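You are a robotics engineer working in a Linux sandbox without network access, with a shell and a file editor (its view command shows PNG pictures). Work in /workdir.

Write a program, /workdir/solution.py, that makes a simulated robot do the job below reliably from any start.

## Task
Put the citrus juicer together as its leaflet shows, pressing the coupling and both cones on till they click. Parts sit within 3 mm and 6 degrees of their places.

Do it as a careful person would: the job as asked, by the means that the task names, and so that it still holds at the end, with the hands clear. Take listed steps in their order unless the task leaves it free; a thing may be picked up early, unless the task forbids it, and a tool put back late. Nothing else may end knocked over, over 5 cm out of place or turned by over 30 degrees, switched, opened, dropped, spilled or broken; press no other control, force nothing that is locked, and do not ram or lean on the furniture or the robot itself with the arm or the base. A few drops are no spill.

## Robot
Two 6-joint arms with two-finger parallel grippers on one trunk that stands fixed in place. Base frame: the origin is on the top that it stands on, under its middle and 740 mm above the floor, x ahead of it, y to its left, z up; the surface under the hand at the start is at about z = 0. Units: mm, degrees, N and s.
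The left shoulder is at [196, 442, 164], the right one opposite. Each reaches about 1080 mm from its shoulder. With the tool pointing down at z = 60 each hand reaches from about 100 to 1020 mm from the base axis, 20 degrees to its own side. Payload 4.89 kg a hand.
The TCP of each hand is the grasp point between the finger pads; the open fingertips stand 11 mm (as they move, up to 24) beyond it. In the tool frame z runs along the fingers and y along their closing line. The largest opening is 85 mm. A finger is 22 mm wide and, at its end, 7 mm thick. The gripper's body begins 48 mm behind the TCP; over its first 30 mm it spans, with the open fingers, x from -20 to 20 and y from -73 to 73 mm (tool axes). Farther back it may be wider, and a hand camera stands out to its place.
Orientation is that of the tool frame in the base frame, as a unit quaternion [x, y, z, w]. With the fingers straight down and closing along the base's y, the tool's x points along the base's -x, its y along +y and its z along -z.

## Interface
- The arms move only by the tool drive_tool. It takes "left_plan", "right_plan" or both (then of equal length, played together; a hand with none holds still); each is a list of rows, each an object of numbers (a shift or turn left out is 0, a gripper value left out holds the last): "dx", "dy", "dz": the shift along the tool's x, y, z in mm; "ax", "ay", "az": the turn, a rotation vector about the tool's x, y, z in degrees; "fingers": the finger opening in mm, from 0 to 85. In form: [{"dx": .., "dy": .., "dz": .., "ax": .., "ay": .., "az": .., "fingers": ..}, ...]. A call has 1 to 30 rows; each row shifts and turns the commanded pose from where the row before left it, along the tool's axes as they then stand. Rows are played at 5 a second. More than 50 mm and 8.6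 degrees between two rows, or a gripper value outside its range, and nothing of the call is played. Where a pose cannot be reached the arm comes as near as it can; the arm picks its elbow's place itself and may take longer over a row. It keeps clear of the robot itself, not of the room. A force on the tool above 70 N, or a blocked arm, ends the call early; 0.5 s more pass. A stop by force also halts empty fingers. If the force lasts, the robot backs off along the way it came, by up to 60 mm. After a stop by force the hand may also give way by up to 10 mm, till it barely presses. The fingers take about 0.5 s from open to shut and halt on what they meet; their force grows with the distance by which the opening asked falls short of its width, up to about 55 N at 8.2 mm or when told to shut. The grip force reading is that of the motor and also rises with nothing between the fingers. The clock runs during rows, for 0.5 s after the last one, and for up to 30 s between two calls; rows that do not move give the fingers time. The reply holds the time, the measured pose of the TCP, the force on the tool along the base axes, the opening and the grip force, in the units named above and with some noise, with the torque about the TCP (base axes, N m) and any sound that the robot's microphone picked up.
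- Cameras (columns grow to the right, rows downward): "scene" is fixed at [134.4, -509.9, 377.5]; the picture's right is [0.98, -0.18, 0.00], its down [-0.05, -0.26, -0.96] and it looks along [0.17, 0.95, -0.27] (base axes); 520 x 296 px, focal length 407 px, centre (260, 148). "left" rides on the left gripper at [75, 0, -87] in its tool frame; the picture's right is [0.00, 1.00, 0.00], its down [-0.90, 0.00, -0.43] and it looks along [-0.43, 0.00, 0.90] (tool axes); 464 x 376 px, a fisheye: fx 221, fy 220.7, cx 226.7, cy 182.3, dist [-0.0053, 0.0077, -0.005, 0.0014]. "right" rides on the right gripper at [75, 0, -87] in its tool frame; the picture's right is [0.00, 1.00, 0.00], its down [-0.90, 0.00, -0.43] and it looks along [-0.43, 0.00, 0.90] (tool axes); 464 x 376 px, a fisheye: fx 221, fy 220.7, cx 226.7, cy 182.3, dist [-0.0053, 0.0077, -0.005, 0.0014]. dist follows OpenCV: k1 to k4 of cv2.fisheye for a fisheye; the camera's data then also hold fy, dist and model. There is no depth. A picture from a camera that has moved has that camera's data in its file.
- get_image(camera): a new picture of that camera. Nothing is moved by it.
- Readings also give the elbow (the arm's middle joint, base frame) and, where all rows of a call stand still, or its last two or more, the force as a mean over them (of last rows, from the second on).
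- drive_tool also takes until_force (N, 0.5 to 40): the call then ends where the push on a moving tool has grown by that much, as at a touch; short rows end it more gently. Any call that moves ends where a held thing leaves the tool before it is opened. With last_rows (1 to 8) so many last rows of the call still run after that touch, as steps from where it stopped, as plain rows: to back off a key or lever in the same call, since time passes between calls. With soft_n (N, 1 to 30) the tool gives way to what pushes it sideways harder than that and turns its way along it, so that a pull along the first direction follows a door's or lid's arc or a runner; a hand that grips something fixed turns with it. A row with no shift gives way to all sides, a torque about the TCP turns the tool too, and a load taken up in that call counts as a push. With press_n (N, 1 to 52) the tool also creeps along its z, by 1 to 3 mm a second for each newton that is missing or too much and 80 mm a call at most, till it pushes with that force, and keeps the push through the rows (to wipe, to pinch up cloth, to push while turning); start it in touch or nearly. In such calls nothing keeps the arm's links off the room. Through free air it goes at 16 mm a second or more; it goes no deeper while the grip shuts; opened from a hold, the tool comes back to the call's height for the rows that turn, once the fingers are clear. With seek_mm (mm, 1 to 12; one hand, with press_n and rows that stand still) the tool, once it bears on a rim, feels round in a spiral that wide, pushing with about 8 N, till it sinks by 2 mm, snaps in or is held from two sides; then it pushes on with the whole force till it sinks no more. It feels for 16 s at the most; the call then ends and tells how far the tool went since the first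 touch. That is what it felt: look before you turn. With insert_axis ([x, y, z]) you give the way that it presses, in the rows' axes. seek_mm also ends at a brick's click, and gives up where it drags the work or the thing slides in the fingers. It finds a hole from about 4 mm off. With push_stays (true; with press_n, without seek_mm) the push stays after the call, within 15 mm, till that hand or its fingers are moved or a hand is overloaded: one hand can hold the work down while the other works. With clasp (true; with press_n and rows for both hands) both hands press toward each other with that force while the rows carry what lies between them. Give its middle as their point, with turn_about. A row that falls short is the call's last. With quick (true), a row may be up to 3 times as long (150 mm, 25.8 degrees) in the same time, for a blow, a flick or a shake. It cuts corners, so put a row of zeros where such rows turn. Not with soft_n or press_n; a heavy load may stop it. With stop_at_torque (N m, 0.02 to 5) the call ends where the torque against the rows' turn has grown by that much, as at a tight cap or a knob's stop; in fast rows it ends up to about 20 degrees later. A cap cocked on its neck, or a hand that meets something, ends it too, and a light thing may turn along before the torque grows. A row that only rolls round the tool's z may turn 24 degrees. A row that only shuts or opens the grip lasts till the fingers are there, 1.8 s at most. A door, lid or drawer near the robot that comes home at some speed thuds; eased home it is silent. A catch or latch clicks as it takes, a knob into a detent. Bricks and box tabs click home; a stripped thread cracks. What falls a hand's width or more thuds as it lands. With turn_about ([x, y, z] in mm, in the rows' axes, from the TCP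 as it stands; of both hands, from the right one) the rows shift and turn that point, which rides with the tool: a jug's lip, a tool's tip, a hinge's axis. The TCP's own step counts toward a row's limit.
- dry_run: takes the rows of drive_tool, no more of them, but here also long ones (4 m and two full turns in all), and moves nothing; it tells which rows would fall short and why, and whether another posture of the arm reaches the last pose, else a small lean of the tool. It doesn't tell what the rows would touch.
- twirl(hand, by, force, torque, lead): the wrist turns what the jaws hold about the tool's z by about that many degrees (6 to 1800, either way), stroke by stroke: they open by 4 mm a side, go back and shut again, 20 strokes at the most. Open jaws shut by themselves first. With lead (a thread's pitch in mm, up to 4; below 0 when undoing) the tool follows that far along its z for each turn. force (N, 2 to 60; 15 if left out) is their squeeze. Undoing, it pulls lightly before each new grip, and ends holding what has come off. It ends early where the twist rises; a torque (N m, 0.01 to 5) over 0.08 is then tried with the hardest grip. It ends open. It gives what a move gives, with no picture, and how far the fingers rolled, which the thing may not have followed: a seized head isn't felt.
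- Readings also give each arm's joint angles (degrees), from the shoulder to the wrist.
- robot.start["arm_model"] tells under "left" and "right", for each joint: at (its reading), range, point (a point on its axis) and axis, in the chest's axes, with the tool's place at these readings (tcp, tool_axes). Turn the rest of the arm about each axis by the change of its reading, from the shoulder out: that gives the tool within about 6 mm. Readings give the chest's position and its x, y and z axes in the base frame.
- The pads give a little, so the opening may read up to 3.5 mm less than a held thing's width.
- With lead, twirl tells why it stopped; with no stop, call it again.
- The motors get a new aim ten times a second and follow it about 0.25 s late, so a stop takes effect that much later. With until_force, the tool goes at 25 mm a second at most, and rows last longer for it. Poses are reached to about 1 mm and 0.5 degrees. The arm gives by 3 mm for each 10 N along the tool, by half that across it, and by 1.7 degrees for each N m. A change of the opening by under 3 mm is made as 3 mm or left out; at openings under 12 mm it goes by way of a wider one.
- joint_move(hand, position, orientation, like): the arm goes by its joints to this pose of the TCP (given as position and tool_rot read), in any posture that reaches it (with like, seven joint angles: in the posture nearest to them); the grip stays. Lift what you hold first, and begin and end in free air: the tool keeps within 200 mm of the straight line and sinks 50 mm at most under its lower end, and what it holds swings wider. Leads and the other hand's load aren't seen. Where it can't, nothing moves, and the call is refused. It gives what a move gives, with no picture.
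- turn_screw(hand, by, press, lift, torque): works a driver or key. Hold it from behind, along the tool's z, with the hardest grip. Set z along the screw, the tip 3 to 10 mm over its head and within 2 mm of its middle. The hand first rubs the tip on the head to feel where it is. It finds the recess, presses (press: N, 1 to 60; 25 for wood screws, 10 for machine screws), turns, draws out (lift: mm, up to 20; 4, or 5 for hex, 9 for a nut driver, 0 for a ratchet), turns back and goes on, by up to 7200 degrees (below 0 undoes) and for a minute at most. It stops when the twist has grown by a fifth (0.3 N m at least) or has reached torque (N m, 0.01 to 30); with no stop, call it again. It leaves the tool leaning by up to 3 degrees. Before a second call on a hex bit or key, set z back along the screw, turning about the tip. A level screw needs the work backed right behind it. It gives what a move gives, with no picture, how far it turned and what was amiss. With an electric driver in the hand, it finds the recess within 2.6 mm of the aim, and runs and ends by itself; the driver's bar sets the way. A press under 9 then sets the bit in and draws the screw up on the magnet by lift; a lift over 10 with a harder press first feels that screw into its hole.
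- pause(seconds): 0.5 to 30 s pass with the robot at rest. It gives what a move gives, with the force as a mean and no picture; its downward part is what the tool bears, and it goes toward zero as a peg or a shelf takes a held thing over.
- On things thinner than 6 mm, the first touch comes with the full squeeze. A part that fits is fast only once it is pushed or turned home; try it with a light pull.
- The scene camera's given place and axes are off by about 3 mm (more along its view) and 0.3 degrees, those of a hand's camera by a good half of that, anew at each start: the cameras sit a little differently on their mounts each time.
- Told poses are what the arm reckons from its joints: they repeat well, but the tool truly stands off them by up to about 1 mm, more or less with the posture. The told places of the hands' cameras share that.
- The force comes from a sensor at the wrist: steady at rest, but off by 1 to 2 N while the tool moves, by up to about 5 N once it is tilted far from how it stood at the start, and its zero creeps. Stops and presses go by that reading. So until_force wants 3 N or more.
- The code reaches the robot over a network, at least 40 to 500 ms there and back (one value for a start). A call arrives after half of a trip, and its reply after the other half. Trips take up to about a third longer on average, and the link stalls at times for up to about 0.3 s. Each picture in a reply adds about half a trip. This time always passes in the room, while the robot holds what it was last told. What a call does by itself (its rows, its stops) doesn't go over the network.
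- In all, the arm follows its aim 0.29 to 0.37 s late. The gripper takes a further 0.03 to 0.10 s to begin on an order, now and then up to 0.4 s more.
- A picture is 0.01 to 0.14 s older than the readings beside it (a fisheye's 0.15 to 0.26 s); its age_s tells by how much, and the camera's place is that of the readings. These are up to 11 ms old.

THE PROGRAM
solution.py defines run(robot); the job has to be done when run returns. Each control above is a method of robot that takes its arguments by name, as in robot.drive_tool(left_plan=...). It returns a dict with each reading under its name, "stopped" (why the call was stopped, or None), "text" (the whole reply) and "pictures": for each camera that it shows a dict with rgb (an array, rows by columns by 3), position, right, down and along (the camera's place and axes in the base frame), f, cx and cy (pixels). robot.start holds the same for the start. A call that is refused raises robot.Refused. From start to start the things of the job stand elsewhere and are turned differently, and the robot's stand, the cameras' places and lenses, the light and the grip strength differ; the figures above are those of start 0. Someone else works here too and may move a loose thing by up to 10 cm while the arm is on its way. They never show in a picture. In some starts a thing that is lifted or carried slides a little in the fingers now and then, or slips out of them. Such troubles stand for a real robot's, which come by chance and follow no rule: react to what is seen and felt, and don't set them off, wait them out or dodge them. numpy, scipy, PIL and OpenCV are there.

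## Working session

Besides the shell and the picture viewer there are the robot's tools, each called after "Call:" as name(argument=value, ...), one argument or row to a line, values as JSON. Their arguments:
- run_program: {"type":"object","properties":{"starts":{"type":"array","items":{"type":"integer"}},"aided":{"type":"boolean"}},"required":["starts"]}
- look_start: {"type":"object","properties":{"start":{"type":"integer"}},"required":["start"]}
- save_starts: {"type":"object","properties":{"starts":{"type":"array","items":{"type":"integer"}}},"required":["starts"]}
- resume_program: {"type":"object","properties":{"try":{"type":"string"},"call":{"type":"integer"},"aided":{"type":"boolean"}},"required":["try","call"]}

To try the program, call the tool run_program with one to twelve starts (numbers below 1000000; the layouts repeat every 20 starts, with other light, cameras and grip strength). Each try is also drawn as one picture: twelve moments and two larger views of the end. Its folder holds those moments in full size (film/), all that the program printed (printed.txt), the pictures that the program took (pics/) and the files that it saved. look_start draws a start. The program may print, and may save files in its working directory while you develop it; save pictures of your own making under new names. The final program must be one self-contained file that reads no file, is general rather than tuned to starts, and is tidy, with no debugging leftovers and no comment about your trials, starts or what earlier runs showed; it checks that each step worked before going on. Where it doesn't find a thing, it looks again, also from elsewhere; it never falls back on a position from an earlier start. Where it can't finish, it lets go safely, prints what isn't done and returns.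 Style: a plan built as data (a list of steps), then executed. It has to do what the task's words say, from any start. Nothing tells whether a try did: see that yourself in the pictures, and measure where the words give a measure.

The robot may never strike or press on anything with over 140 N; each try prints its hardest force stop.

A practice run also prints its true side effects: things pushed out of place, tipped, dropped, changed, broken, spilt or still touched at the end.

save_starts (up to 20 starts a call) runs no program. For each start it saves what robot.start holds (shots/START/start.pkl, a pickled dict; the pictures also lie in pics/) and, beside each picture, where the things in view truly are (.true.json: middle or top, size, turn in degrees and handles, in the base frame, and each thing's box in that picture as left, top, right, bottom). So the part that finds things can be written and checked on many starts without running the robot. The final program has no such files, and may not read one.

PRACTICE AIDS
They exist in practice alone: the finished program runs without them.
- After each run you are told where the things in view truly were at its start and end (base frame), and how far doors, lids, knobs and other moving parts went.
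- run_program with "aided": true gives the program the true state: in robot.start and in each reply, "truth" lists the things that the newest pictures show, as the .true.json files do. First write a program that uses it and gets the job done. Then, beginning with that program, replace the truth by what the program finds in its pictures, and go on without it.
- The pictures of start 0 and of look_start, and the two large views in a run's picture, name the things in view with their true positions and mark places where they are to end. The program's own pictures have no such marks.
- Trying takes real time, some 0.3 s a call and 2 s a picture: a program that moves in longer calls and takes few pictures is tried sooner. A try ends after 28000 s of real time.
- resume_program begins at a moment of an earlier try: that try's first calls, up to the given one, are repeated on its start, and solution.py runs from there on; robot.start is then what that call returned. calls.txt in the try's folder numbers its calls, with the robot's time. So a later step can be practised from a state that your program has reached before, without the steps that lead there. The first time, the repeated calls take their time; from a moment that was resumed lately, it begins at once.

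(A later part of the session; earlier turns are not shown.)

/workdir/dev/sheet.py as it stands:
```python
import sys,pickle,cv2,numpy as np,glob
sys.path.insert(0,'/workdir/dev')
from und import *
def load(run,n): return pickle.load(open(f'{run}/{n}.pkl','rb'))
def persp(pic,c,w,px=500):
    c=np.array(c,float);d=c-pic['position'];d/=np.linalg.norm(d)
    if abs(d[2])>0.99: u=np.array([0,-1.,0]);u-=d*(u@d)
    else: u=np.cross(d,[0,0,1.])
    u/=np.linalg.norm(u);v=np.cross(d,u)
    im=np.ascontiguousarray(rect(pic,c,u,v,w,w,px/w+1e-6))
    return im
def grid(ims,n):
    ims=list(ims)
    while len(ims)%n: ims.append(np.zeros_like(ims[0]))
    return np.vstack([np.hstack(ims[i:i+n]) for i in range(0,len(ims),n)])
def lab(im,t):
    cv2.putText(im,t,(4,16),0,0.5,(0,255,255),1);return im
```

```bash
cd /workdir && cat dev/parts.py dev/plan.py
```

```text
LIGHT, DARK = (0.33, 0.33, 0.33), (-0.33, -0.33, -0.33)
ORANGE, YELLOW, GREEN = (0.7, 0.0, -0.7), (0.5, 0.3, -0.8), (-0.2, 0.8, -0.6)


@dataclass(frozen=True)
class Part:
    name: str
    posts: tuple            # (offset along its x, radius, height) of the cylinders that enclose it
    seat: float = 0.0       # height of its foot in the finished juicer
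    entry: float = 0.0      # height of its foot where it first meets the parts below
    width: float = 0.0      # across the place where it is gripped
    grip_at: float = 0.0    # height of the fingers' lowest corner on it
    leans: tuple = (0,)     # how far the tool may lean on it
    period: float = 360.0   # it looks the same after this turn
    click_at: tuple = ()    # finger opening and height at which it is pressed home

    @property
    def radius(self):
        return max(abs(offset) + radius for offset, radius, _ in self.posts)

    @property
    def height(self):
        return max(height for *_, height in self.posts)


BASE = Part("motor base", ((0, 58, 68), (0, 4, 74)))
HOLDER = Part("spindle holder", ((-10, 29, 18), (10, 29, 18)), period=180)
COUPLING = Part("drive coupling", ((0, 11, 30),), 62, 76, 22, 8, (0, 15, 30, 45), 60, (8, 30))
SPINDLE = Part("drive spindle", ((0, 7, 54),), 76, 92, 13, 22, (0, 10, 20, 30, 40, 50), 60)
PITCHER = Part("juice pitcher", ((0, 58, 60), (76, 14, 56), (-62, 9, 60)), 62, 92, 30, 22, (0, 8, 16, 24))
BASKET = Part("pulp basket", ((0, 63, 26),), 106, 116, 22, 2.8, (0, 6, 12, 18), 22.5)
RING = Part("pulp control ring", ((0, 45, 3), (38, 10, 23)), 109, 114, 6, 15, (0, 10, 20, 30, 40))
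LIME = Part("lime cone", ((0, 22, 18), (0, 15, 34)), 116, 130, 36, 3, (0, 10, 20, 30, 38, 45), 30, (12, 31))
LEMON = Part("lemon cone", ((0, 28, 26), (0, 20, 46)), 119, 135, 56, 3, (0, 10, 20, 30, 38, 45), 30, (16, 42))
COVER = Part("dust cover", ((0, 58, 32), (0, 45, 48), (0, 11, 64)), 124, 132, 21, 52, (0, 10, 20, 30, 40), 15)
LOOSE = (COUPLING, SPINDLE, PITCHER, BASKET, RING, LIME, LEMON, COVER)
FINGER_HALF = 11.0


def standing(x, y, yaw=0.0, height=0.0):
    return np.array([x, y, height], float), rz(yaw)


def lying(x, y, yaw):
    """The coupling on its side, with its middle at x, y and its hex socket facing yaw."""
    axes = rz(yaw) @ np.array([[0.0, 0, 1], [0, -1, 0], [1, 0, 0]])
    return np.array([x, y, 11.0]) - 15 * axes[:, 2], axes


def is_upright(pose):
    return pose[1][2, 2] > 0.9


def middle_of(part, pose):
    return pose[0] + part.height / 2 * pose[1][:, 2]


def posts_of(part, pose):
    if is_upright(pose):
        return [(*(pose[0] + offset * pose[1][:, 0])[:2], radius, pose[0][2] + height) for offset, radius, height in part.posts]
    return [(*(pose[0] + share * part.height * pose[1][:, 2])[:2], 1.25 * part.radius, 2 * part.radius) for share in (0.25, 0.5, 0.75)]


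def balls_of(part):
    balls = []
    for offset, radius, height in part.posts:
        size = min(radius, max(height / 2, 14))
        for level in np.linspace(min(size, height / 2), max(height - size, height / 2), 1 + (height > 2.2 * size)):
            balls += [(*point, 1.15 * size) for point in circle(radius - size, level, 10 if radius > size else 1) + [offset, 0, 0]]
    return np.array(balls)


def tool_on(point, azimuth, lean, gap):
    """The tool pose whose finger ends straddle the upright through point and come down to its height."""
    axes = rz(azimuth) @ ry(lean) @ DOWN
    inset = FINGER_HALF * max(0.0, 1 - abs(lean) / 45)
    on_pad = [-np.sign(lean) * (FINGER_HALF - inset), 0, tip_reach(gap)]
    return point + UP * inset * math.sin(math.radians(abs(lean))) - axes @ on_pad, axes


def stacked(poses):
    return np.array([pose[0] for pose in poses]), np.array([pose[1] for pose in poses])


def pick_out(poses, index):
    return poses[0][index], poses[1][index]


def signed(leans):
    return [sign * lean for lean in leans for sign in ((1, -1) if lean else (1,))]


class Grasps(NamedTuple):
    tools: tuple            # tool poses in the part's frame
    prices: np.ndarray
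    width: float
    seats: bool             # whether the part can be fitted in this grasp, or only be moved

    @property
    def opening(self):
        return self.width + 14

    def only(self, index):
        return self._replace(tools=pick_out(self.tools, index), prices=self.prices[index])


def upright_grasps(point, azimuths, leans, width, seats):
    choices = [(azimuth, lean) for lean in signed(leans) for azimuth in azimuths]
    return Grasps(stacked([tool_on(np.array(point, float), azimuth, lean, width) for azimuth, lean in choices]),
                  np.array([12 * abs(lean) / max(leans) + (lean < 0) for _, lean in choices]), width, seats)


def side_grasps(tilts, seats):
    """Grasps round the lying coupling; tilted toward its socket, they let the hand stand it up."""
    tools = []
    for tilt in tilts:
        depth = (10 - FINGER_HALF * abs(math.sin(math.radians(tilt)))) / math.cos(math.radians(tilt))
        for flip in (0, 180):
            axes = ry(90 - tilt) @ DOWN @ rz(flip)
            tools.append((16 * UP - axes[:, 2] * (tip_reach(COUPLING.width) - depth), axes))
    return Grasps(stacked(tools), np.abs(np.repeat(tilts, 2) - tilts[0]) / 3, COUPLING.width, seats)


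def grasps_of(part, pose):
    if not is_upright(pose):
        ends = upright_grasps((0, 0, 2), (90, 270), (0, 10, 20, 30, 40, 48), 30, False)
        return [side_grasps((45, 38, 52, 31, 59), True), side_grasps((0, 15, -15, 30, -30, 45, -45), False),
                ends._replace(tools=compose(inverse(lying(0, 0, 0)), ends.tools), prices=ends.prices + 5)]
    if part is RING:
        return [upright_grasps((38, 0, 15), (90, 270), part.leans, part.width, True),
                upright_grasps((38, 0, 7), (90, 270), part.leans, part.width, False),
                upright_grasps((38, 0, 7), (0, 180), part.leans, 20, False)]
    return [upright_grasps((0, 0, part.grip_at), range(0, 360, 15), part.leans, part.width, True)]


APPROACH = ((0, 0), (45, 0), (45, 45), (110, 0))
AMPLE = 15.0


class Carry(NamedTuple):
    hand: str
    grasp: Grasps
    goal: tuple
    to_seat: bool


class Planner(Body):
    def __init__(self, robot):
        super().__init__(robot)
        self.where = {}
        self.fitted = [BASE]

    def note(self, part, pose):
        self.where[part] = pose
        self.room.posts[part] = posts_of(part, pose)

    def room_for(self, hand, tools, gap, skip):
        """The least clearance on the way down to each of the tool poses."""
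        slack = np.full(len(tools[0]), AMPLE)
        for rise, back in APPROACH:
            alive = np.flatnonzero(slack >= 0)
            joints = self.arms[hand].joints(*raised(pick_out(tools, alive), rise, back))
            slack[alive] = np.minimum(slack[alive], self.slack(hand, joints, gap, skip=skip, partner=False))
        return np.where(slack >= 0, slack, -np.inf)

    def detour(self, hand, tools):
        """A small price for turning the wrist far from how it stands."""
        return 1.5 * np.sqrt(np.abs(3 - (tools[1] * self.pose(hand)[1]).sum(axis=(-1, -2))))

    def worth_on_table(self, hand, part, pose, grasps):
        skip = {part, HOLDER} if part is SPINDLE else {part}
        return self.room_for(hand, compose(pose, grasps.tools), grasps.opening, skip) - grasps.prices

    def seats(self, part):
        """The poses that the part may take in the juicer, and a price for each."""
        host = self.where[{COUPLING: BASE, PITCHER: BASE, SPINDLE: COUPLING}.get(part, PITCHER)]
        turns = np.arange(0, 360, 60 if part is SPINDLE else 22.5 if part is BASKET else 15)
        prices = np.where(turns % part.period == 0, 0, 30 if part.period == 360 else 3)
        return [standing(*self.where[BASE][0][:2], heading_of(host[1][:, 0]) + angle, part.seat) for angle in turns], prices

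    def spots(self, part, near):
        """Free places on the table, the roomy and near ones first."""
        spots = np.array([(x, y, 10) for x in range(200, 540, 30) for y in range(-330, 900, 30)], float)
        clear = np.minimum.reduce([self.room.from_things(spots[:, None], 0, {part}), self.room.from_fixtures(spots[:, None], 0),
                                   *(np.linalg.norm((spots - arm.root)[:, :2], axis=1) - 170 for arm in self.arms.values())]) - part.radius
        order = np.argsort(np.linalg.norm((spots - near)[:, :2], axis=1) - 5 * np.minimum(clear, 60))
        return spots[order[clear[order] > 12], :2]

    def resting_poses(self, part, spot):
        rest = lying if part is COUPLING else standing
        return [rest(*spot, yaw) for yaw in range(0, 360, 30)]

    def best_seats(self, hand, part, grasps):
        """For each grasp, the worth of its best seat, and that seat."""
        seats, prices = self.seats(part)
        worth, best = np.full(len(grasps.prices), -np.inf), np.zeros(len(grasps.prices), int)
        for index in np.argsort(prices, kind="stable"):
            wanting = np.flatnonzero(worth < AMPLE - prices[index])
            tools = compose(seats[index], grasps.only(wanting).tools)
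            value = self.room_for(hand, tools, grasps.opening, {part, *self.fitted} - {RING}) - prices[index]
            better = value > worth[wanting]
            worth[wanting[better]], best[wanting[better]] = value[better], index
        return worth, [seats[index] for index in best]

    def choose(self, part):
        """The next carry: to the part's seat, or else to a place from which a hand can take it there."""
        pose = self.where[part]
        picks = [(hand, grasps, self.worth_on_table(hand, part, pose, grasps) - self.detour(hand, compose(pose, grasps.tools)))
                 for hand in HANDS for grasps in grasps_of(part, pose)]
        picks = [(hand, grasps.only(np.isfinite(worth)), worth[np.isfinite(worth)]) for hand, grasps, worth in picks]
        options = []
        for hand, grasps, worth in picks:
            if grasps.seats:
                at_seat, seats = self.best_seats(hand, part, grasps)
                options += [(value, Carry(hand, grasps.only(i), seats[i], True)) for i, value in enumerate(worth + at_seat) if value > -np.inf]
        if not options and part is not SPINDLE:
            options = self.stagings(part, picks)
        if not options:
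            raise Trouble(f"no hand reaches the {part.name}")
        return max(options, key=lambda option: option[0])[1]

    def stagings(self, part, picks):
        final = grasps_of(part, self.resting_poses(part, (0, 0))[0])[0]
        finals = {hand: final.only(np.isfinite(self.best_seats(hand, part, final)[0])) for hand in HANDS}
        options = []
        for rank, spot in enumerate(self.spots(part, self.where[part][0])[:120:2]):
            for rest in self.resting_poses(part, spot):
                onward = max(self.worth_on_table(hand, part, rest, finals[hand]).max(initial=-np.inf) for hand in HANDS)
                for hand, grasps, worth in picks if onward > -np.inf else ():
                    values = worth + self.worth_on_table(hand, part, rest, grasps) + onward - rank
                    options += [(value, Carry(hand, grasps.only(i), rest, False)) for i, value in enumerate(values) if value > -np.inf]
            if options and rank >= 3:
                break
        return options
```

```bash
cd /workdir && cat dev/job.py dev/aid.py dev/truth.py dev/exp.py
```

```text
class Job(Eyes):
    def reach(self, hand, pose, fingers=None, then=()):
        gap = max(self.gap(hand), fingers or 0)
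        joints = self.arms[hand].joints(*stacked([pose, *then]))
        if not self.make_room(hand, joints, gap, self.loads[hand]) or not self.travel_to(hand, joints[0], fingers):
            raise Trouble(f"the {hand} arm finds no way")

    def approach(self, part):
        """Brings a hand over the part until the plan and what the camera sees there agree."""
        looked = None
        for _ in range(6):
            carry = self.choose(part)
            tool = compose(self.where[part], carry.grasp.tools)
            hover = raised(tool, 45, 45)
            if looked == carry.hand and max(apart(self.pose(looked), hover)) < 12:
                return carry
            self.reach(carry.hand, hover, carry.grasp.opening, [tool])
            self.locate(carry.hand, part)
            looked = carry.hand
        raise Trouble(f"the {part.name} keeps moving")

    def pick(self, part):
        hand, grasp, goal, to_seat = self.approach(part)
        self.line(hand, raised(compose(self.where[part], grasp.tools), 45), fingers=grasp.opening)
        before = self.where[part]
        self.locate(hand, part)
        tool = compose(self.where[part], grasp.tools)
        if apart(before, self.where[part])[0] > 8:
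            raise Trouble(f"the {part.name} has moved")
        self.line(hand, raised(tool, 32))
        self.line(hand, tool, 4, until_force=5.0)
        miss = tool[1].T @ (self.pose(hand)[0] - tool[0])
        self.log(hand, part, "at pick")
        if np.linalg.norm(miss) > 3:
            self.shift(hand, 60)
            raise Trouble(f"the fingers met something at the {part.name}")
        self.grip(hand, 0)
        self.log(hand, part, "closed")
        if abs(self.gap(hand) - grasp.width) > 3.5:
            self.grip(hand, grasp.opening)
            self.shift(hand, 60)
            raise Trouble(f"the fingers didn't close on the {part.name}")
        grasp = grasp._replace(tools=compose(grasp.tools, (miss * [1, 0, 1], np.eye(3))))
        self.take_up(hand, part, grasp)
        self.shift(hand, 25, 8)
        self.shift(hand, 85, 25)
        self.log(hand, part, "lifted")
        self.check_hold(hand, part, grasp)
        return Carry(hand, grasp, goal, to_seat)

    def take_up(self, hand, part, grasp):
        balls = balls_of(part)
        self.loads[hand] = np.column_stack([(balls[:, :3] - grasp.tools[0]) @ grasp.tools[1], balls[:, 3]])
        self.held = hand, part, grasp
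        del self.room.posts[part]

    def check_hold(self, hand, part, grasp):
        if self.gap(hand) < grasp.width - 4:
            raise Trouble(f"the {part.name} slipped out of the fingers")

    def let_go(self, hand, part, grasp, pose):
        self.grip(hand, grasp.width + 8)
        self.loads[hand], self.held = (), None
        self.note(part, pose)
        self.shift(hand, 45, 12)

    def set_down(self, part, hand, grasp, rest):
        tool = compose(rest, grasp.tools)
        self.reach(hand, raised(tool, 110), then=[tool])
        self.log(hand, part, "over rest")
        self.check_hold(hand, part, grasp)
        self.line(hand, raised(tool, 20), 25)
        self.line(hand, raised(tool, -4), 3, until_force=4.0)
        self.log(hand, None, f"down {self.pose(hand)[0][2] - tool[0][2]:.1f}")
        self.let_go(hand, part, grasp, rest)

    def push(self, hand, limit, zero, depth=14.0):
        """Presses down in short steps, giving way to the side, until something clicks or the force reaches the limit."""
        clicks, lowest = self.clicks, self.pose(hand)[0][2] - depth
        for _ in range(int(limit / 4 + depth)):
            force = self.force(hand) - zero
            if self.clicks > clicks or force[2] > limit or self.pose(hand)[0][2] < lowest:
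                break
            position, axes = self.aims[hand]
            if self.line(hand, (position + np.append(0.1 * force[:2], -1.5), axes)):
                break
            self.log(hand, None, "  push")
        self.line(hand, raised(self.pose(hand), 0.2), 5)

    def seek(self, hand, radius=4.0):
        self.drive(hand, [{}] * 5, press_n=10.0, seek_mm=radius, insert_axis=list(-self.pose(hand)[1][2]))
        self.aims[hand] = self.pose(hand)
        self.log(hand, None, "sought")

    def wiggle(self, hand, seat):
        """Turns the spindle to and fro under a light push until its hexagon drops in."""
        start = self.pose(hand)
        axis = seat[0], np.eye(3)
        for angle in (*range(0, 36, 7), *range(21, -36, -7)):
            pose = compose(compose(axis, (0 * UP, rz(angle))), compose(inverse(axis), raised(start, -2.5)))
            if self.slack(hand, self.arms[hand].joints(*pose), self.gap(hand), skip=self.fitted)[0] < -3:
                continue
            self.line(hand, pose)
            self.log(hand, None, f"wiggle {angle}")
            if self.pose(hand)[0][2] < start[0][2] - 1.5:
                return

    def insert(self, part, hand, grasp, seat):
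        clear = max(done.seat + done.height for done in self.fitted) + 12 - part.seat
        self.reach(hand, raised(compose(seat, grasp.tools), max(clear, 90)), then=[compose(seat, grasp.tools)])
        self.locate(hand, BASE)
        self.log(hand, part, "over seat")
        seat = np.append(self.where[BASE][0][:2], part.seat), seat[1]
        tool = compose(seat, grasp.tools)

        def short():
            return self.pose(hand)[0][2] - tool[0][2]

        self.line(hand, raised(tool, clear), 25)
        self.check_hold(hand, part, grasp)
        zero, clicks = self.force(hand), self.clicks
        self.line(hand, raised(tool, -2), 3, until_force=4.0)
        self.log(hand, part, f"touch {short():.1f}")
        self.check_hold(hand, part, grasp)
        entered = 0.6 * (part.entry - part.seat)
        if short() > 1.5:
            self.push(hand, 9, zero, short() + 1)
        if short() > entered:
            self.seek(hand)
            self.push(hand, 9, zero, short() + 1)
        if part is SPINDLE and short() > 6:
            self.wiggle(hand, seat)
            self.push(hand, 9, zero, short() + 1)
        if part.click_at and self.clicks == clicks and short() < entered:
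            self.push(hand, 20, zero, short() + 3)
        self.log(hand, part, f"in {short():.1f}")
        if short() > (entered if part.click_at else 4):
            self.line(hand, raised(self.pose(hand), clear + 20 - short()), 10)
            raise Trouble(f"the {part.name} didn't go in")
        self.let_go(hand, part, grasp, seat)
        self.fitted.append(part)
        self.log(hand, part, "left")
        if part.click_at and self.clicks == clicks:
            self.press_home(hand, part)
        self.line(hand, raised(self.aims[hand], 20, 45))
        self.locate(hand, part)

    def press_home(self, hand, part):
        gap, height = part.click_at
        presses = upright_grasps((0, 0, height), range(0, 360, 15), part.leans, gap, False)
        tools = compose(self.where[part], presses.tools)
        worth = self.room_for(hand, tools, gap, self.fitted) - presses.prices - self.detour(hand, tools)
        tool = pick_out(tools, worth.argmax())
        self.reach(hand, raised(tool, 45), gap, [tool])
        zero, clicks = self.force(hand), self.clicks
        self.line(hand, raised(tool, 18))
        self.line(hand, raised(tool, -4), 3, until_force=4.0)
        self.log(hand, part, f"on top {self.pose(hand)[0][2] - tool[0][2]:.1f}")
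        self.push(hand, 52, zero)
        self.shift(hand, 45)
        if self.clicks == clicks:
            raise Trouble(f"the {part.name} didn't click")

    def put_back(self):
        hand, part, grasp = self.held
        if self.gap(hand) < grasp.width - 4:
            self.loads[hand], self.held = (), None
            self.robot.pause(seconds=1.0)
            self.log(hand, part, "dropped")
            self.shift(hand, 60)
            return
        if part is SPINDLE:
            rests = [standing(*self.where[HOLDER][0][:2], yaw, 4) for yaw in heading_of(self.where[HOLDER][1][:, 0]) + np.arange(0, 360, 60)]
        else:
            rests = (rest for spot in self.spots(part, self.where[part][0])[:60] for rest in self.resting_poses(part, spot))
        for rest in rests:
            if self.worth_on_table(hand, part, rest, grasp.only(None))[0] > -np.inf:
                return self.set_down(part, hand, grasp, rest)
        raise Trouble(f"there is no place to put the {part.name} down")

    def fit(self, part):
        for _ in range(6):
            try:
                hand, grasp, goal, to_seat = self.pick(part)
                if to_seat:
                    return self.insert(part, hand, grasp, goal)
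                self.set_down(part, hand, grasp, goal)
            except Trouble as trouble:
                print("RETRY", trouble)
                if part in self.fitted:
                    raise
                if self.held:
                    self.put_back()
                self.search(part)
        raise Trouble("too many")

import pickle
class Eyes(Planner):
    def __init__(s,robot):
        super().__init__(robot); s.T={}; s.shots=[]; s.held=None; s.truth(robot.start)
    def truth(s,r):
        s.seen={t['name'] for t in r.get('truth') or []}
        for t in r.get('truth') or []: s.T[t['name']]=t
    def listen(s,r):
        if r.get('heard'): print('   heard',r['heard'])
        if r.get('stopped') and 'as much as was asked' not in r['stopped']: print('   stopped',r['stopped'][:150])
        return super().listen(r)
    def snap(s,h,tag='',part=None):
        r=s.listen(s.robot.get_image(camera=h)); s.truth(r)
        s.shots.append(dict(tag=tag,part=part and part.name,hand=h,pic=r['pictures'][h],truth=dict(s.T),seen=s.seen,fitted=[p.name for p in s.fitted],
            held=s.held and (s.held[1].name,s.held[2].tools),state={k:v for k,v in s.state.items() if k not in('pictures','truth','text')}))
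    def save(s): pickle.dump(s.shots,open('shots.pkl','wb'))
    def locate(s,h,part):
        s.snap(h,'locate',part); new=truepose(s.T,part)
        if part is COUPLING and not is_upright(new) and np.linalg.norm(middle_of(part,new)-middle_of(part,s.where[part]))<5 and apart(new,s.where[part])[1]>12:
            m=middle_of(part,new); new=lying(m[0],m[1],heading_of(s.where[part][1][:,2])); print('   (kept yaw)')
        d=apart(new,s.where[part])
        if part in s.fitted: print('   placed',part.name,np.round(new[0]-s.where[part][0],1),'yaw %.0f'%d[1],s.T[TN[part]]['tilt'])
        elif d[0]>3 or d[1]>5: print('   MOVED',part.name,np.round(d),s.where[part][0],new[0],TN[part] in s.seen)
        s.note(part,new)
        if part is SPINDLE: s.note(HOLDER,truepose(s.T,HOLDER))
    def search(s,part):
        for h in HANDS: s.snap(h,'search',part)
        t=s.T[TN[part]]; print('   search',part.name,t['centre'],t['yaw'],t['tilt'],TN[part] in s.seen)
        if part is not COUPLING and t['tilt']>10: raise Trouble('tipped')
        s.note(part,truepose(s.T,part))
    def log(s,h,part,tag):
        extra=''
        if part and not tag.startswith(('on top','touch')):
            s.snap(h,tag,part)
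            if s.held and TN[part] in s.seen:
                exp=compose(s.pose(h),inverse(s.held[2].tools)); t=s.T[TN[part]]; tp=truepose(s.T,part)
                d=s.pose(h)[1].T@((np.array(t['centre']) if part is COUPLING else middle_of(part,tp))-middle_of(part,exp))
                dy=wrap(t['yaw']-heading_of(exp[1][:,0])) if is_upright(exp) else 0
                extra=f"inhand {np.round(d,1)} yaw {dy:.0f} tilt {t['tilt']}"
                if np.abs(d).max()>1.6 or abs(dy)>2.5 and part is not COUPLING or 2<t['tilt']<88: extra+=' SLID'
        print(f"{s.state['time_s']:.0f} {h[0]} {part.name if part else '':18s} {tag:12s} z={s.pose(h)[0][2]:.1f} F={s.state[h+'_force']} gap={s.gap(h)}",extra)
    def survey(b):
        for h in HANDS: b.line(h,(np.array([*b.pose(h)[0][:2],max(340,b.pose(h)[0][2])]),DOWN))
        b.room.wall=max(b.room.wall,b.pose('left')[0][1]+130)
        R=ry(12)@DOWN
        for h,ys in (('right',(-280,-100)),('left',(80,250,420,590,760,880))):
            for y in ys:
                pose=(np.array([370,y,330.]),R); q=b.arms[h].joints(*pose)
                if b.slack(h,q,85,partner=False)[0]<0: continue
                b.make_room(h,q,85); b.travel(h,pose); b.snap(h,'survey')
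                if 'citrus juicer leaflet' in b.T and 'juicer motor base' in b.T:
                    c=b.T['juicer motor base']['centre'][:2]; s=int(np.linalg.norm(np.array(BASES)-c,axis=1).argmin()); trueroom(b.room,b.T,s)
        for p in TN: b.note(p,truepose(b.T,p))
BASES=[(350,291),(408,129),(395,46),(215,355),(407,271),(371,539),(404,183),(141,146),(376,10),(355,537),(395,120),(206,319),(344,52),(410,100),(410,485),(354,190),(402,395),(408,391),(162,151),(333,503)]

TN={BASE:'juicer motor base',HOLDER:'spindle holder',**{p:p.name for p in LOOSE}}
def truepose(T,part):
    t=T[TN[part]]; c=np.array(t['centre'],float)
    if part is COUPLING and t['tilt']>45: return lying(c[0],c[1],t['yaw'])
    if part is PITCHER: c-=9.4*rz(t['yaw'])[:,0]
    z=c[2]-part.height/2
    if abs(z)<1.1: z=0
    return standing(c[0],c[1],t['yaw'],z)
NOMINAL=[350,100,100,400,300,550,200,100,100,600,100,400,100,100,500,200,400,400,100,500]
def trueroom(room,T,s):
    c=T['citrus juicer leaflet']['centre']
    room.leaflet=(c[0]-97,c[1]); room.wall=NOMINAL[s%20]+450; room.right_end=NOMINAL[s%20]-510


def run(robot):
    import sys,traceback
    out=sys.stdout; sys.stdout=open('log.txt','w',buffering=1)
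    job=Job(robot)
    try:
        job.survey()
        for part in LOOSE: job.fit(part)
        print('DONE')
    except Trouble as e:
        print('TROUBLE',e)
        job.robot.pause(seconds=1.5)
        for h in HANDS: job.snap(h,'trouble')
        print(part.name,job.T[TN[part]]['centre'],job.T[TN[part]]['tilt'])
    except Exception: print(traceback.format_exc())
    finally: job.save(); sys.stdout=out
```

```bash
cd /workdir && cat dev/see.py dev/looks.py
```

```text
def outline(eye, points, spacing=2.5):
    """Evenly spaced points along the edge of a convex body as it is seen from the eye."""
    ahead = unit(points.mean(axis=0) - eye)
    rays = points - eye
    flat = rays @ np.linalg.svd([ahead])[2][1:].T / np.maximum(rays @ ahead, 1)[:, None]
    hull = cv2.convexHull((flat * 1000).astype(np.float32), returnPoints=False)[:, 0]
    hull = np.append(hull, hull[0])
    length = np.append(0, np.cumsum(np.linalg.norm(np.diff(flat[hull], axis=0), axis=1))) * np.linalg.norm(points.mean(axis=0) - eye)
    at = np.linspace(0, length[-1], int(np.clip(length[-1] / spacing, 16, 90)), endpoint=False)
    return np.stack([np.interp(at, length, points[hull, axis]) for axis in range(3)], axis=-1)


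def placed(pose, points):
    return pose[0][..., None, :] + points @ np.swapaxes(pose[1], -1, -2)


def finger_bodies(gap):
    tip, half = tip_reach(gap), gap / 2
    sizes = ((12, half - 0.5, half + 8, tip - 40, tip + 1), (14, half + 5, half + 15, tip - 50, tip - 14),
             (19, half, half + 32, tip - 70, tip - 41), (22, 0, 78, -82, -48))
    return [box((-wide, wide), side * np.linspace(inner, outer, 4), (back, front))
            for side in (-1, 1) for wide, inner, outer, back, front in sizes]


class View:
    """A hand camera's picture, the pose that it was taken from, and where in it nothing is in the way."""

    def __init__(self, picture, tool, mount):
        self.rgb = cv2.GaussianBlur(picture["rgb"].astype(np.float32), (0, 0), 0.9)
        self.tool = tool
        self.camera = tool[0] + tool[1] @ mount, np.array([picture[key] for key in ("right", "down", "along")]).T
        self.focal, self.centre = np.array([picture["f"], picture["fy"]]), np.array([picture["cx"], picture["cy"]])
        self.bend = [*picture["dist"][::-1], 1.0]
        rows, columns = np.indices(self.rgb.shape[:2])
        self.shown = (np.hypot(columns - self.centre[0], rows - self.centre[1]) < 1.04 * self.focal[0]).astype(np.uint8)
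        self.shown[[0, 1, -2, -1]] = self.shown[:, [0, 1, -2, -1]] = 0
        self.fields = {}

    def project(self, points):
        local = (points - self.camera[0]) @ self.camera[1]
        off = np.maximum(np.hypot(local[..., 0], local[..., 1]), 1e-9)
        angle = np.arctan2(off, local[..., 2])
        bent = angle * np.polyval(self.bend, np.minimum(angle, 1.3) ** 2)
        return local[..., :2] * (bent / off)[..., None] * self.focal + self.centre

    def sample(self, image, pixels):
        flat = np.asarray(pixels, np.float32).reshape(-1, pixels.shape[-2], 2)
        return cv2.remap(image, flat, None, cv2.INTER_LINEAR).reshape(pixels.shape[:-1] + image.shape[2:])

    def sees(self, points):
        return self.sample(self.shown, self.project(points)) > 0

    def hide(self, points):
        cv2.fillPoly(self.shown, [self.project(outline(self.camera[0], points)).round().astype(np.int32)], 0)

    def hide_balls(self, centres, radii):
        for centre, radius in zip(centres, radii):
            ray = centre - self.camera[0]
            if np.linalg.norm(ray) > radius + 20 and unit(ray) @ self.camera[1][:, 2] > 0:
                self.hide(centre + circle(1.1 * radius, 0, 12)[:, :2] @ np.linalg.svd([ray])[2][1:])

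    def slopes(self, tint):
        """The picture's gradient toward a tint, scaled so that all clear edges are about equally strong."""
        if tint not in self.fields:
            level = np.sqrt(self.rgb + 4) @ np.float32(tint)
            field = np.dstack([cv2.Scharr(level, -1, 1, 0), cv2.Scharr(level, -1, 0, 1)])
            size = np.linalg.norm(field, axis=-1)
            grain = np.percentile(size[self.shown > 0], 35)
            self.fields[tint] = field / (cv2.dilate(size, np.ones((5, 5))) + 3 * grain)[..., None]
        return self.fields[tint]

    def from_above(self, image, xs, ys, height=0.0):
        """The image as it would lie on a level plane, and how much each cell of that plane counts."""
        points = box(xs, ys, [height]).reshape(len(xs), len(ys), 3)
        pixels = self.project(points)
        steep = (self.camera[0][2] - height) / np.linalg.norm(points - self.camera[0], axis=-1)
        return self.sample(image, pixels), np.float32(self.sample(self.shown, pixels) * np.maximum(steep - 0.45, 0))

    def tones(self):
        """The picture in shares of the bench's own colour, which takes the light and the camera's cast out of it."""
        if "tones" not in self.fields:
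            colours, weights = self.from_above(self.rgb, np.arange(120, 500, 10), self.camera[0][1] + np.arange(-400, 400, 10))
            self.fields["tones"] = self.rgb / np.median(colours[weights >= 0.5 * weights.max()] + 1, axis=0)
        return self.fields["tones"]

    def likeness(self, colour):
        """How much each pixel is of a colour (ranges of hue, saturation and brightness), or else of a light line."""
        if colour is None:
            level = np.sqrt(self.rgb.mean(axis=-1))
            ridge = level - cv2.GaussianBlur(level, (0, 0), 1.5)
            return np.tanh(ridge / (3 * np.median(np.abs(ridge[self.shown > 0]))))
        values = cv2.cvtColor(self.tones(), cv2.COLOR_RGB2HSV)
        low, high = np.float32(colour).T
        return np.clip(0.5 + np.minimum(values - low, high - values) / np.float32([10, 0.08, 0.2]), 0, 1).min(axis=-1)

    def matches(self, looks, pose, moves):
        """How well the outlines lie on edges of the picture after each small move, and how many of their points show."""
        total, count = np.zeros(len(moves[0])), 0
        for body, tint in looks:
            points = outline((self.camera[0] - pose[0]) @ pose[1], body)
            pixels = self.project(placed(pose, points))
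            normals = unit(np.roll(pixels, -1, axis=0) - np.roll(pixels, 1, axis=0))[:, ::-1] * [1, -1]
            normals *= -np.sign(((pixels - pixels.mean(axis=0)) * normals).sum())
            seen = self.sample(self.shown, pixels) > 0
            if seen.any():
                moved = self.project(placed(compose(pose, moves), points[seen]))
                along = (self.sample(self.slopes(tint or LIGHT), moved) * normals[seen]).sum(axis=-1)
                total += (along if tint else 1.3 * np.abs(along) - 0.3).sum(axis=-1)
                count += seen.sum()
        return total, count


STILL = np.zeros((1, 3)), np.eye(3)[None]


def match(views, looks, pose, moves=STILL):
    totals, counts = zip(*(view.matches(looks, pose, moves) for view in views))
    return sum(totals) / (sum(counts) + 5)


def fit(views, looks, pose, spans, pivot=np.zeros(3)):
    """Shifts and turns a pose within the spans (rows of a shift and a turn in its own axes) till its outlines match."""
    spans = np.array(spans, float)
    nearest = min(np.linalg.norm(view.camera[0] - pose[0]) / view.focal[0] for view in views)
    size = max(np.linalg.norm(body - pivot, axis=1).max() for body, _ in looks)
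    reach = np.linalg.norm(spans[:, :3], axis=1) + size * np.radians(np.linalg.norm(spans[:, 3:], axis=1))
    counts = np.ceil(reach / (1.5 * nearest)).astype(int)
    for _ in range(4):
        steps = box(*(np.linspace(-1, 1, 2 * count + 1) for count in counts)) @ spans
        turns = turn(steps[:, 3:])
        moves = steps[:, :3] + pivot - turns @ pivot, turns
        scores = match(views, looks, pose, moves)
        pose = compose(pose, pick_out(moves, scores.argmax()))
        spans, counts = 1.1 * spans / counts[:, None], np.full(len(spans), 2)
    return pose, scores.max()


CELL = 3.0


def mosaic(views, image_of, xs, ys, height=0.0):
    flat = [view.from_above(image_of(view), xs, ys, height) for view in views]
    return sum(cue * weight for cue, weight in flat) / (sum(weight for _, weight in flat) + 0.02)


def sightings(views, spot, xs, ys, level, count=4):
    """The likeliest places of a spot (colour, radius, height) above a level: a disc of the colour, or a ring of edges."""
    colour, radius, height = spot
    offsets = CELL * np.arange(-int(radius / CELL) - 6, int(radius / CELL) + 7)
    distance = np.hypot(offsets, offsets[:, None])
    inside = np.abs(distance - radius) < 2 if colour is None else distance < radius
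    around = np.abs(distance - radius - (7 if colour is None else 11)) < 4
    cue = mosaic(views, lambda view: view.likeness(colour), xs, ys, level + height)
    score = cv2.filter2D(cue, -1, inside / inside.sum() - around / around.sum())
    peaks = np.argwhere(score >= cv2.dilate(score, np.ones((15, 15))))
    peaks = sorted(peaks, key=lambda peak: -score[tuple(peak)])[:count]
    return [(xs[i], ys[j], score[i, j]) for i, j in peaks]


def bench_edge(views):
    """Where the dark joint between the bench and the wall on the left runs, if it shows."""
    xs, ys = np.arange(130, 560, CELL), np.arange(400, 1300, CELL)
    total, count = np.zeros((2, len(ys)))
    for view in views:
        light, weight = view.from_above(view.tones().mean(axis=-1), xs, ys)
        weight = cv2.erode(weight, np.ones((1, 11)))
        dip = np.minimum(np.roll(light, 4, axis=1), np.roll(light, -4, axis=1)) - light
        total += (weight * np.clip(dip / 0.06, -1, 1)).sum(axis=0)
        count += weight.sum(axis=0)
    score = total / (count + 3)
    return ys[score.argmax()], score, count


def leaflet_place(views, edge):
    """The front edge and the middle of the white leaflet that stands behind the parts."""
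    xs, ys = np.arange(420, 640, CELL), np.arange(edge - 800, edge, CELL)
    light = mosaic(views, lambda view: view.tones().min(axis=-1), xs, ys)
    step = np.clip(np.roll(light, -2, axis=0) - np.roll(light, 2, axis=0), 0, 0.3) / 0.3
    step = cv2.dilate(step, np.ones((3, 1)))[3:-3]
    along = np.abs(CELL * np.arange(-85, 86))
    score = ndimage.correlate1d(step, np.where(along < 210, 1.0, -1.0) / (420 / CELL), axis=1, mode="constant")
    i, j = np.unravel_index(score.argmax(), score.shape)
    return xs[i + 3], ys[j], score[i, j]


def bearings(view, marks, position, yaws, facing=None):
    """For each yaw, how well an upright part's marks match, and how many of their points show."""
    step = yaws[1] - yaws[0]
    moves = np.zeros((5, 3)), turn(step * np.arange(-2, 3)[:, None] * UP)
    result = np.zeros((2, len(yaws)))
    for first in range(0, len(yaws), 5):
        pose = position, rz(yaws[first] + 2 * step)
        if facing is None or unit(view.camera[0] - placed(pose, marks[0][0]).mean(axis=0)) @ pose[1] @ facing > 0.45:
            result[0, first:first + 5], result[1, first:first + 5] = view.matches(marks, pose, moves)
    return result
NOT=lambda t:tuple(-c for c in t)
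LOOKS={BASE:mk([([(58,5),(57.2,54),(54.2,67.5)],LIGHT),([(54.2,67.5)],LIGHT),([(50.1,67)],DARK)]),
 BASKET:mk([([(62.6,25.7)],LIGHT),([(59.5,25.5)],DARK),([(6.8,7.4)],DARK)]),
 PITCHER:mk([([(58.3,59.5)],LIGHT),([(54.8,59.5)],DARK),([(48.3,2.5)],LIGHT),([(15.2,39.3)],LIGHT),([(11.7,39.3)],DARK)]),
 RING:mk([([(44.7,0),(44.7,3)],ORANGE),([(11.2,1.5)],NOT(ORANGE))]),
 LIME:mk([([(21.5,0),(21.8,2),(16.2,18),(10.8,27),(1.8,34)],GREEN)]),
 LEMON:mk([([(28,0),(27.3,13),(22,26),(13.6,38),(2,46)],YELLOW)]),
 COVER:mk([([(10.5,49),(10.2,63.5)],GREEN),([(58.3,0),(56,26),(46,41.5)],LIGHT)]),
 HOLDER:[(box((-28,28),(-22,22),(0,18)),ORANGE),(box((-28,28),(-22,22),(18,)),None)],
 COUPLING:mk([([(10.6,0),(10.6,30)],DARK)])}
G=((75,135),(0.3,9),(-9,9))
SPOTS={RING:(((5,33),(0.2,9),(-9,9)),44,2),LEMON:(((38,64),(0.5,9),(-9,9)),27,14),LIME:(G,20,10),COVER:(G,11,58),HOLDER:(((22,58),(0.14,0.5),(0.5,9)),25,16),
 COUPLING:(((-99,999),(-9,0.45),(-9,0.65)),13,13),BASE:(((-99,999),(-9,0.2),(1.12,9)),53,66),BASKET:(None,61,25.5),PITCHER:(None,57,59.5)}
```

```bash
cd /workdir && cat dev/env.py dev/tune.py dev/brief.py dev/pick.py
```

```text
import sys,pickle,glob,json,time
sys.path.insert(0,'/workdir/dev')
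from sheet import *
for f in ('kin','motion','parts','plan','see'): exec(open(f'/workdir/dev/{f}.py').read())
def shots(run,start='*'): return pickle.load(open(glob.glob(f'/workdir/runs/{run:03d}_start{start}/shots.pkl')[0],'rb'))
def bgr(im): return np.ascontiguousarray(np.clip(im,0,255).astype(np.uint8)[...,::-1])
def survey(s):
    f=[g for g in glob.glob(f'/workdir/runs/*_start{s}/shots.pkl') if 9<=int(g.split('/')[3][:3])<=11][0]
    return pickle.load(open(f,'rb'))
_start=pickle.load(open('/workdir/shots/0/start.pkl','rb'))
class _R: start=_start
_B=Body(_R)
MOUNT=np.array([75.,0,-87])
np.set_printoptions(suppress=True,linewidth=170)
def mkview(sh,err=np.zeros(3),fingers=True):
    h=sh['hand']; _B.state=sh['state']
    v=View(sh['pic'],_B.pose(h),MOUNT+err)
    if fingers:
        for b in finger_bodies(_B.gap(h)): v.hide(placed(v.tool,b))
        balls=joined(_B.shape(h)[:5]+_B.shape(_B.other(h))+[(MAST[None,:,:3],MAST[:,3])])
        v.hide_balls(balls[0][0],balls[1])
    return v
def draw(v,looks,pose,c=None,w=100,px=300,gain=1.0):
    c=pose[0] if c is None else c
    d=unit(c-v.camera[0]); u=unit(v.camera[1][:,0]-d*(v.camera[1][:,0]@d)); t=np.cross(d,u); D=np.linalg.norm(c-v.camera[0])
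    g=(np.indices((px,px))[::-1]+.5)*w/px-w/2
    pix=v.project(c+g[0][...,None]*u+g[1][...,None]*t)
    im=bgr(v.sample(v.rgb,pix)*gain); im[v.sample(v.shown,pix)==0,0]=200
    for body,tint in looks:
        P=placed(pose,outline((v.camera[0]-pose[0])@pose[1],body))-v.camera[0]
        for p in np.stack([P@u,P@t],-1)/(P@d)[:,None]*D*px/w+px/2-.5: cv2.circle(im,tuple(np.round(p*16).astype(int)),10,(255,0,255),-1,cv2.LINE_AA,4)
    return im
exec(open('/workdir/dev/truth.py').read())
def allshots(*runs):
    for run in runs:
        for f in sorted(glob.glob(f'/workdir/runs/{run:03d}_start*/shots.pkl')):
            yield int(f.split('/')[3][9:]),pickle.load(open(f,'rb'))
def stretch(im,lo=1,hi=60):
    a,b=np.percentile(im,[lo,hi]); return np.clip((im-a)/(b-a+1e-6)*255,0,255).astype(np.uint8)
PADS=[(box((-9.6,10.7),side*np.array([42.2,44.4]),(-27.2,7.7)),DARK) for side in (-1,1)]+[(box((10.7,),side*np.array([44.4,49.6]),(-27.2,7.7)),None) for side in (-1,1)]
PARTS={p.name:p for p in TN}
def calib(S):
    out={}
    for h in HANDS:
        V=[mkview(x,fingers=False) for x in S if x['tag']=='survey' and x['hand']==h][:1]
        p,sc=fit(V,PADS,V[0].tool,np.c_[np.diag([6,6,7]),np.zeros((3,3))]); out[h]=-compose(inverse(V[0].tool),p)[0]
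    return out
def dataset(*runs):
    for run in runs:
        try: C=pickle.load(open(f'/tmp/calib{run}.pkl','rb'))
        except Exception: C={}
        for s,S in allshots(run):
            if s not in C: C[s]=calib(S); pickle.dump(C,open(f'/tmp/calib{run}.pkl','wb'))
            for x in S: x['err']=C[s][x['hand']]; x['start']=s; x['run']=run
            yield s,S
def V(x): return mkview(x,x['err'])
def slides(pose,r): return np.c_[r*pose[1][:2],np.zeros((2,3))]
exec(open('/workdir/dev/env.py').read())
def mk(spec): return [((lathe(*s) if isinstance(s,list) else s),t) for s,t in spec]
def report(X,p,looks,r=8,yaw=0,quiet=False,jit=4,name=None):
    rng=np.random.default_rng(0); R=[]
    for x in X:
        v=x.get('view') or V(x); x['view']=v; t=x.get('true') or truepose(x['truth'],p); x['true']=t
        p0=t[0]+[*rng.uniform(-jit,jit,2),0],t[1]
        sp=slides(p0,r)
        if yaw: sp=np.vstack([sp,[0,0,0,*(yaw*p0[1][2])]]); p0=compose(p0,(np.zeros(3),turn(rng.uniform(-yaw,yaw)/2*p0[1][2])))
        q,sc=fit([v],looks,p0,sp,UP*p.height/2); x['fit']=q
        d=middle_of(p,q)-middle_of(p,t); a=unit(v.tool[1][:,1]*[1,1,0])
        R.append([d@np.cross(a,UP)*-1,d@a,turn_of(q[1]@t[1].T)[2],sc])
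    R=np.array(R); e=np.hypot(R[:,0],R[:,1])
    if not quiet: print((name or p.name).ljust(18),len(R),'mean',R.mean(0).round(2),'std',R.std(0).round(2),'max %.1f %.1f'%(e.max(),np.abs(R[:,2]).max()),'min score %.2f'%R[:,3].min(),flush=True)
    return R
def tune(X,p,spec,rounds=2,yaw=0,step=1.0):
    for it in range(rounds):
        report(X,p,mk(spec),yaw=yaw,r=4,jit=1)
        for k,(s,t) in enumerate(spec):
            if not isinstance(s,list): continue
            def sc(s): 
                L=mk([(s,t)]); return np.mean([match([x['view']],L,x['fit'])[0] for x in X])
            best=sc(s)
            for st in (step,step/2,step/4):
                for i in range(len(s)):
                    for j in (0,1):
                        for sg in (1,-1):
                            while True:
                                c=[list(q) for q in s]; c[i][j]=round(c[i][j]+sg*st*(1,2)[j],2); b=sc(c)
                                if b>best+0.002: best,s=b,c
                                else: break
            spec[k]=(s,t)
            if it==rounds-1: print('   ',s,t,'%.2f'%best)
    return report(X,p,mk(spec),yaw=yaw)
def table(D,p):
    return [dict(x) for x in D if x['tag']=='locate' and x['part']==(SPINDLE if p is HOLDER else p).name and x['part'] not in x['fitted'] and TN[p] in x['seen'] and not (x['start'] in (26,28) and x['part'] in ('pulp basket','lime cone')) and x['start'] not in (29,)]
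def sheet(X,p,looks,w=None,n=12):
    X=X[::max(1,len(X)//n)][:n]
    cv2.imwrite('/workdir/v/a.png',grid([lab(draw(x['view'],looks,x['fit'],middle_of(p,x['fit']),w or 2.4*p.radius),str(x['start'])) for x in X],6))
import sys,re,glob
run,part=sys.argv[1:3]
for f in sorted(glob.glob(f'/workdir/runs/{int(run):03d}_start*/log.txt')):
    on=False; out=[]; z0=None
    for l in open(f):
        if part in l and ' touch ' in l:
            on=True; sh=float(re.search(r'touch (\S+)',l)[1]); z0=float(re.search(r'z=(\S+)',l)[1])-sh; out.append(f'\n  touch {sh}'); continue
        if not on: continue
        if 'on top' in l:
            sh=float(re.search(r'on top (\S+)',l)[1]); z0=float(re.search(r'z=(\S+)',l)[1])-sh; out.append(f'\n  TOP {sh}')
        elif ' push ' in l or 'sought' in l or 'wiggle' in l:
            F=eval(re.search(r'F=(\[.*?\])',l)[1]); out.append(('SOUGHT ' if 'sought' in l else 'W' if 'wiggle' in l else '')+'%.1f/%.0f'%(float(re.search(r'z=(\S+)',l)[1])-z0,F[2]))
        elif 'heard' in l: out.append(l.split()[-1].upper())
        elif ' in ' in l and part in l: out.append('IN '+l.split(' in ')[1].split()[0]+' '+l.split('gap=')[1].strip())
        elif 'placed '+part in l or 'RETRY' in l: out.append('| '+l.strip()[:60]); on=False
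    print(f.split('/')[3][4:],' '.join(out))
exec(open('/workdir/dev/env.py').read())
run,start,tag=int(sys.argv[1]),sys.argv[2],sys.argv[3]
S=[s for s in shots(run,start) if s['tag'].startswith(tag)]
if len(sys.argv)>4: S=[S[int(i)] for i in sys.argv[4].split(',')]
ims=[lab(bgr(s['pic']['rgb']),f"{s['tag']} {s['part']}") for s in S]
cv2.imwrite('/workdir/v/a.png',grid(ims,min(4 if len(ims)>6 else 3,len(ims))))
```

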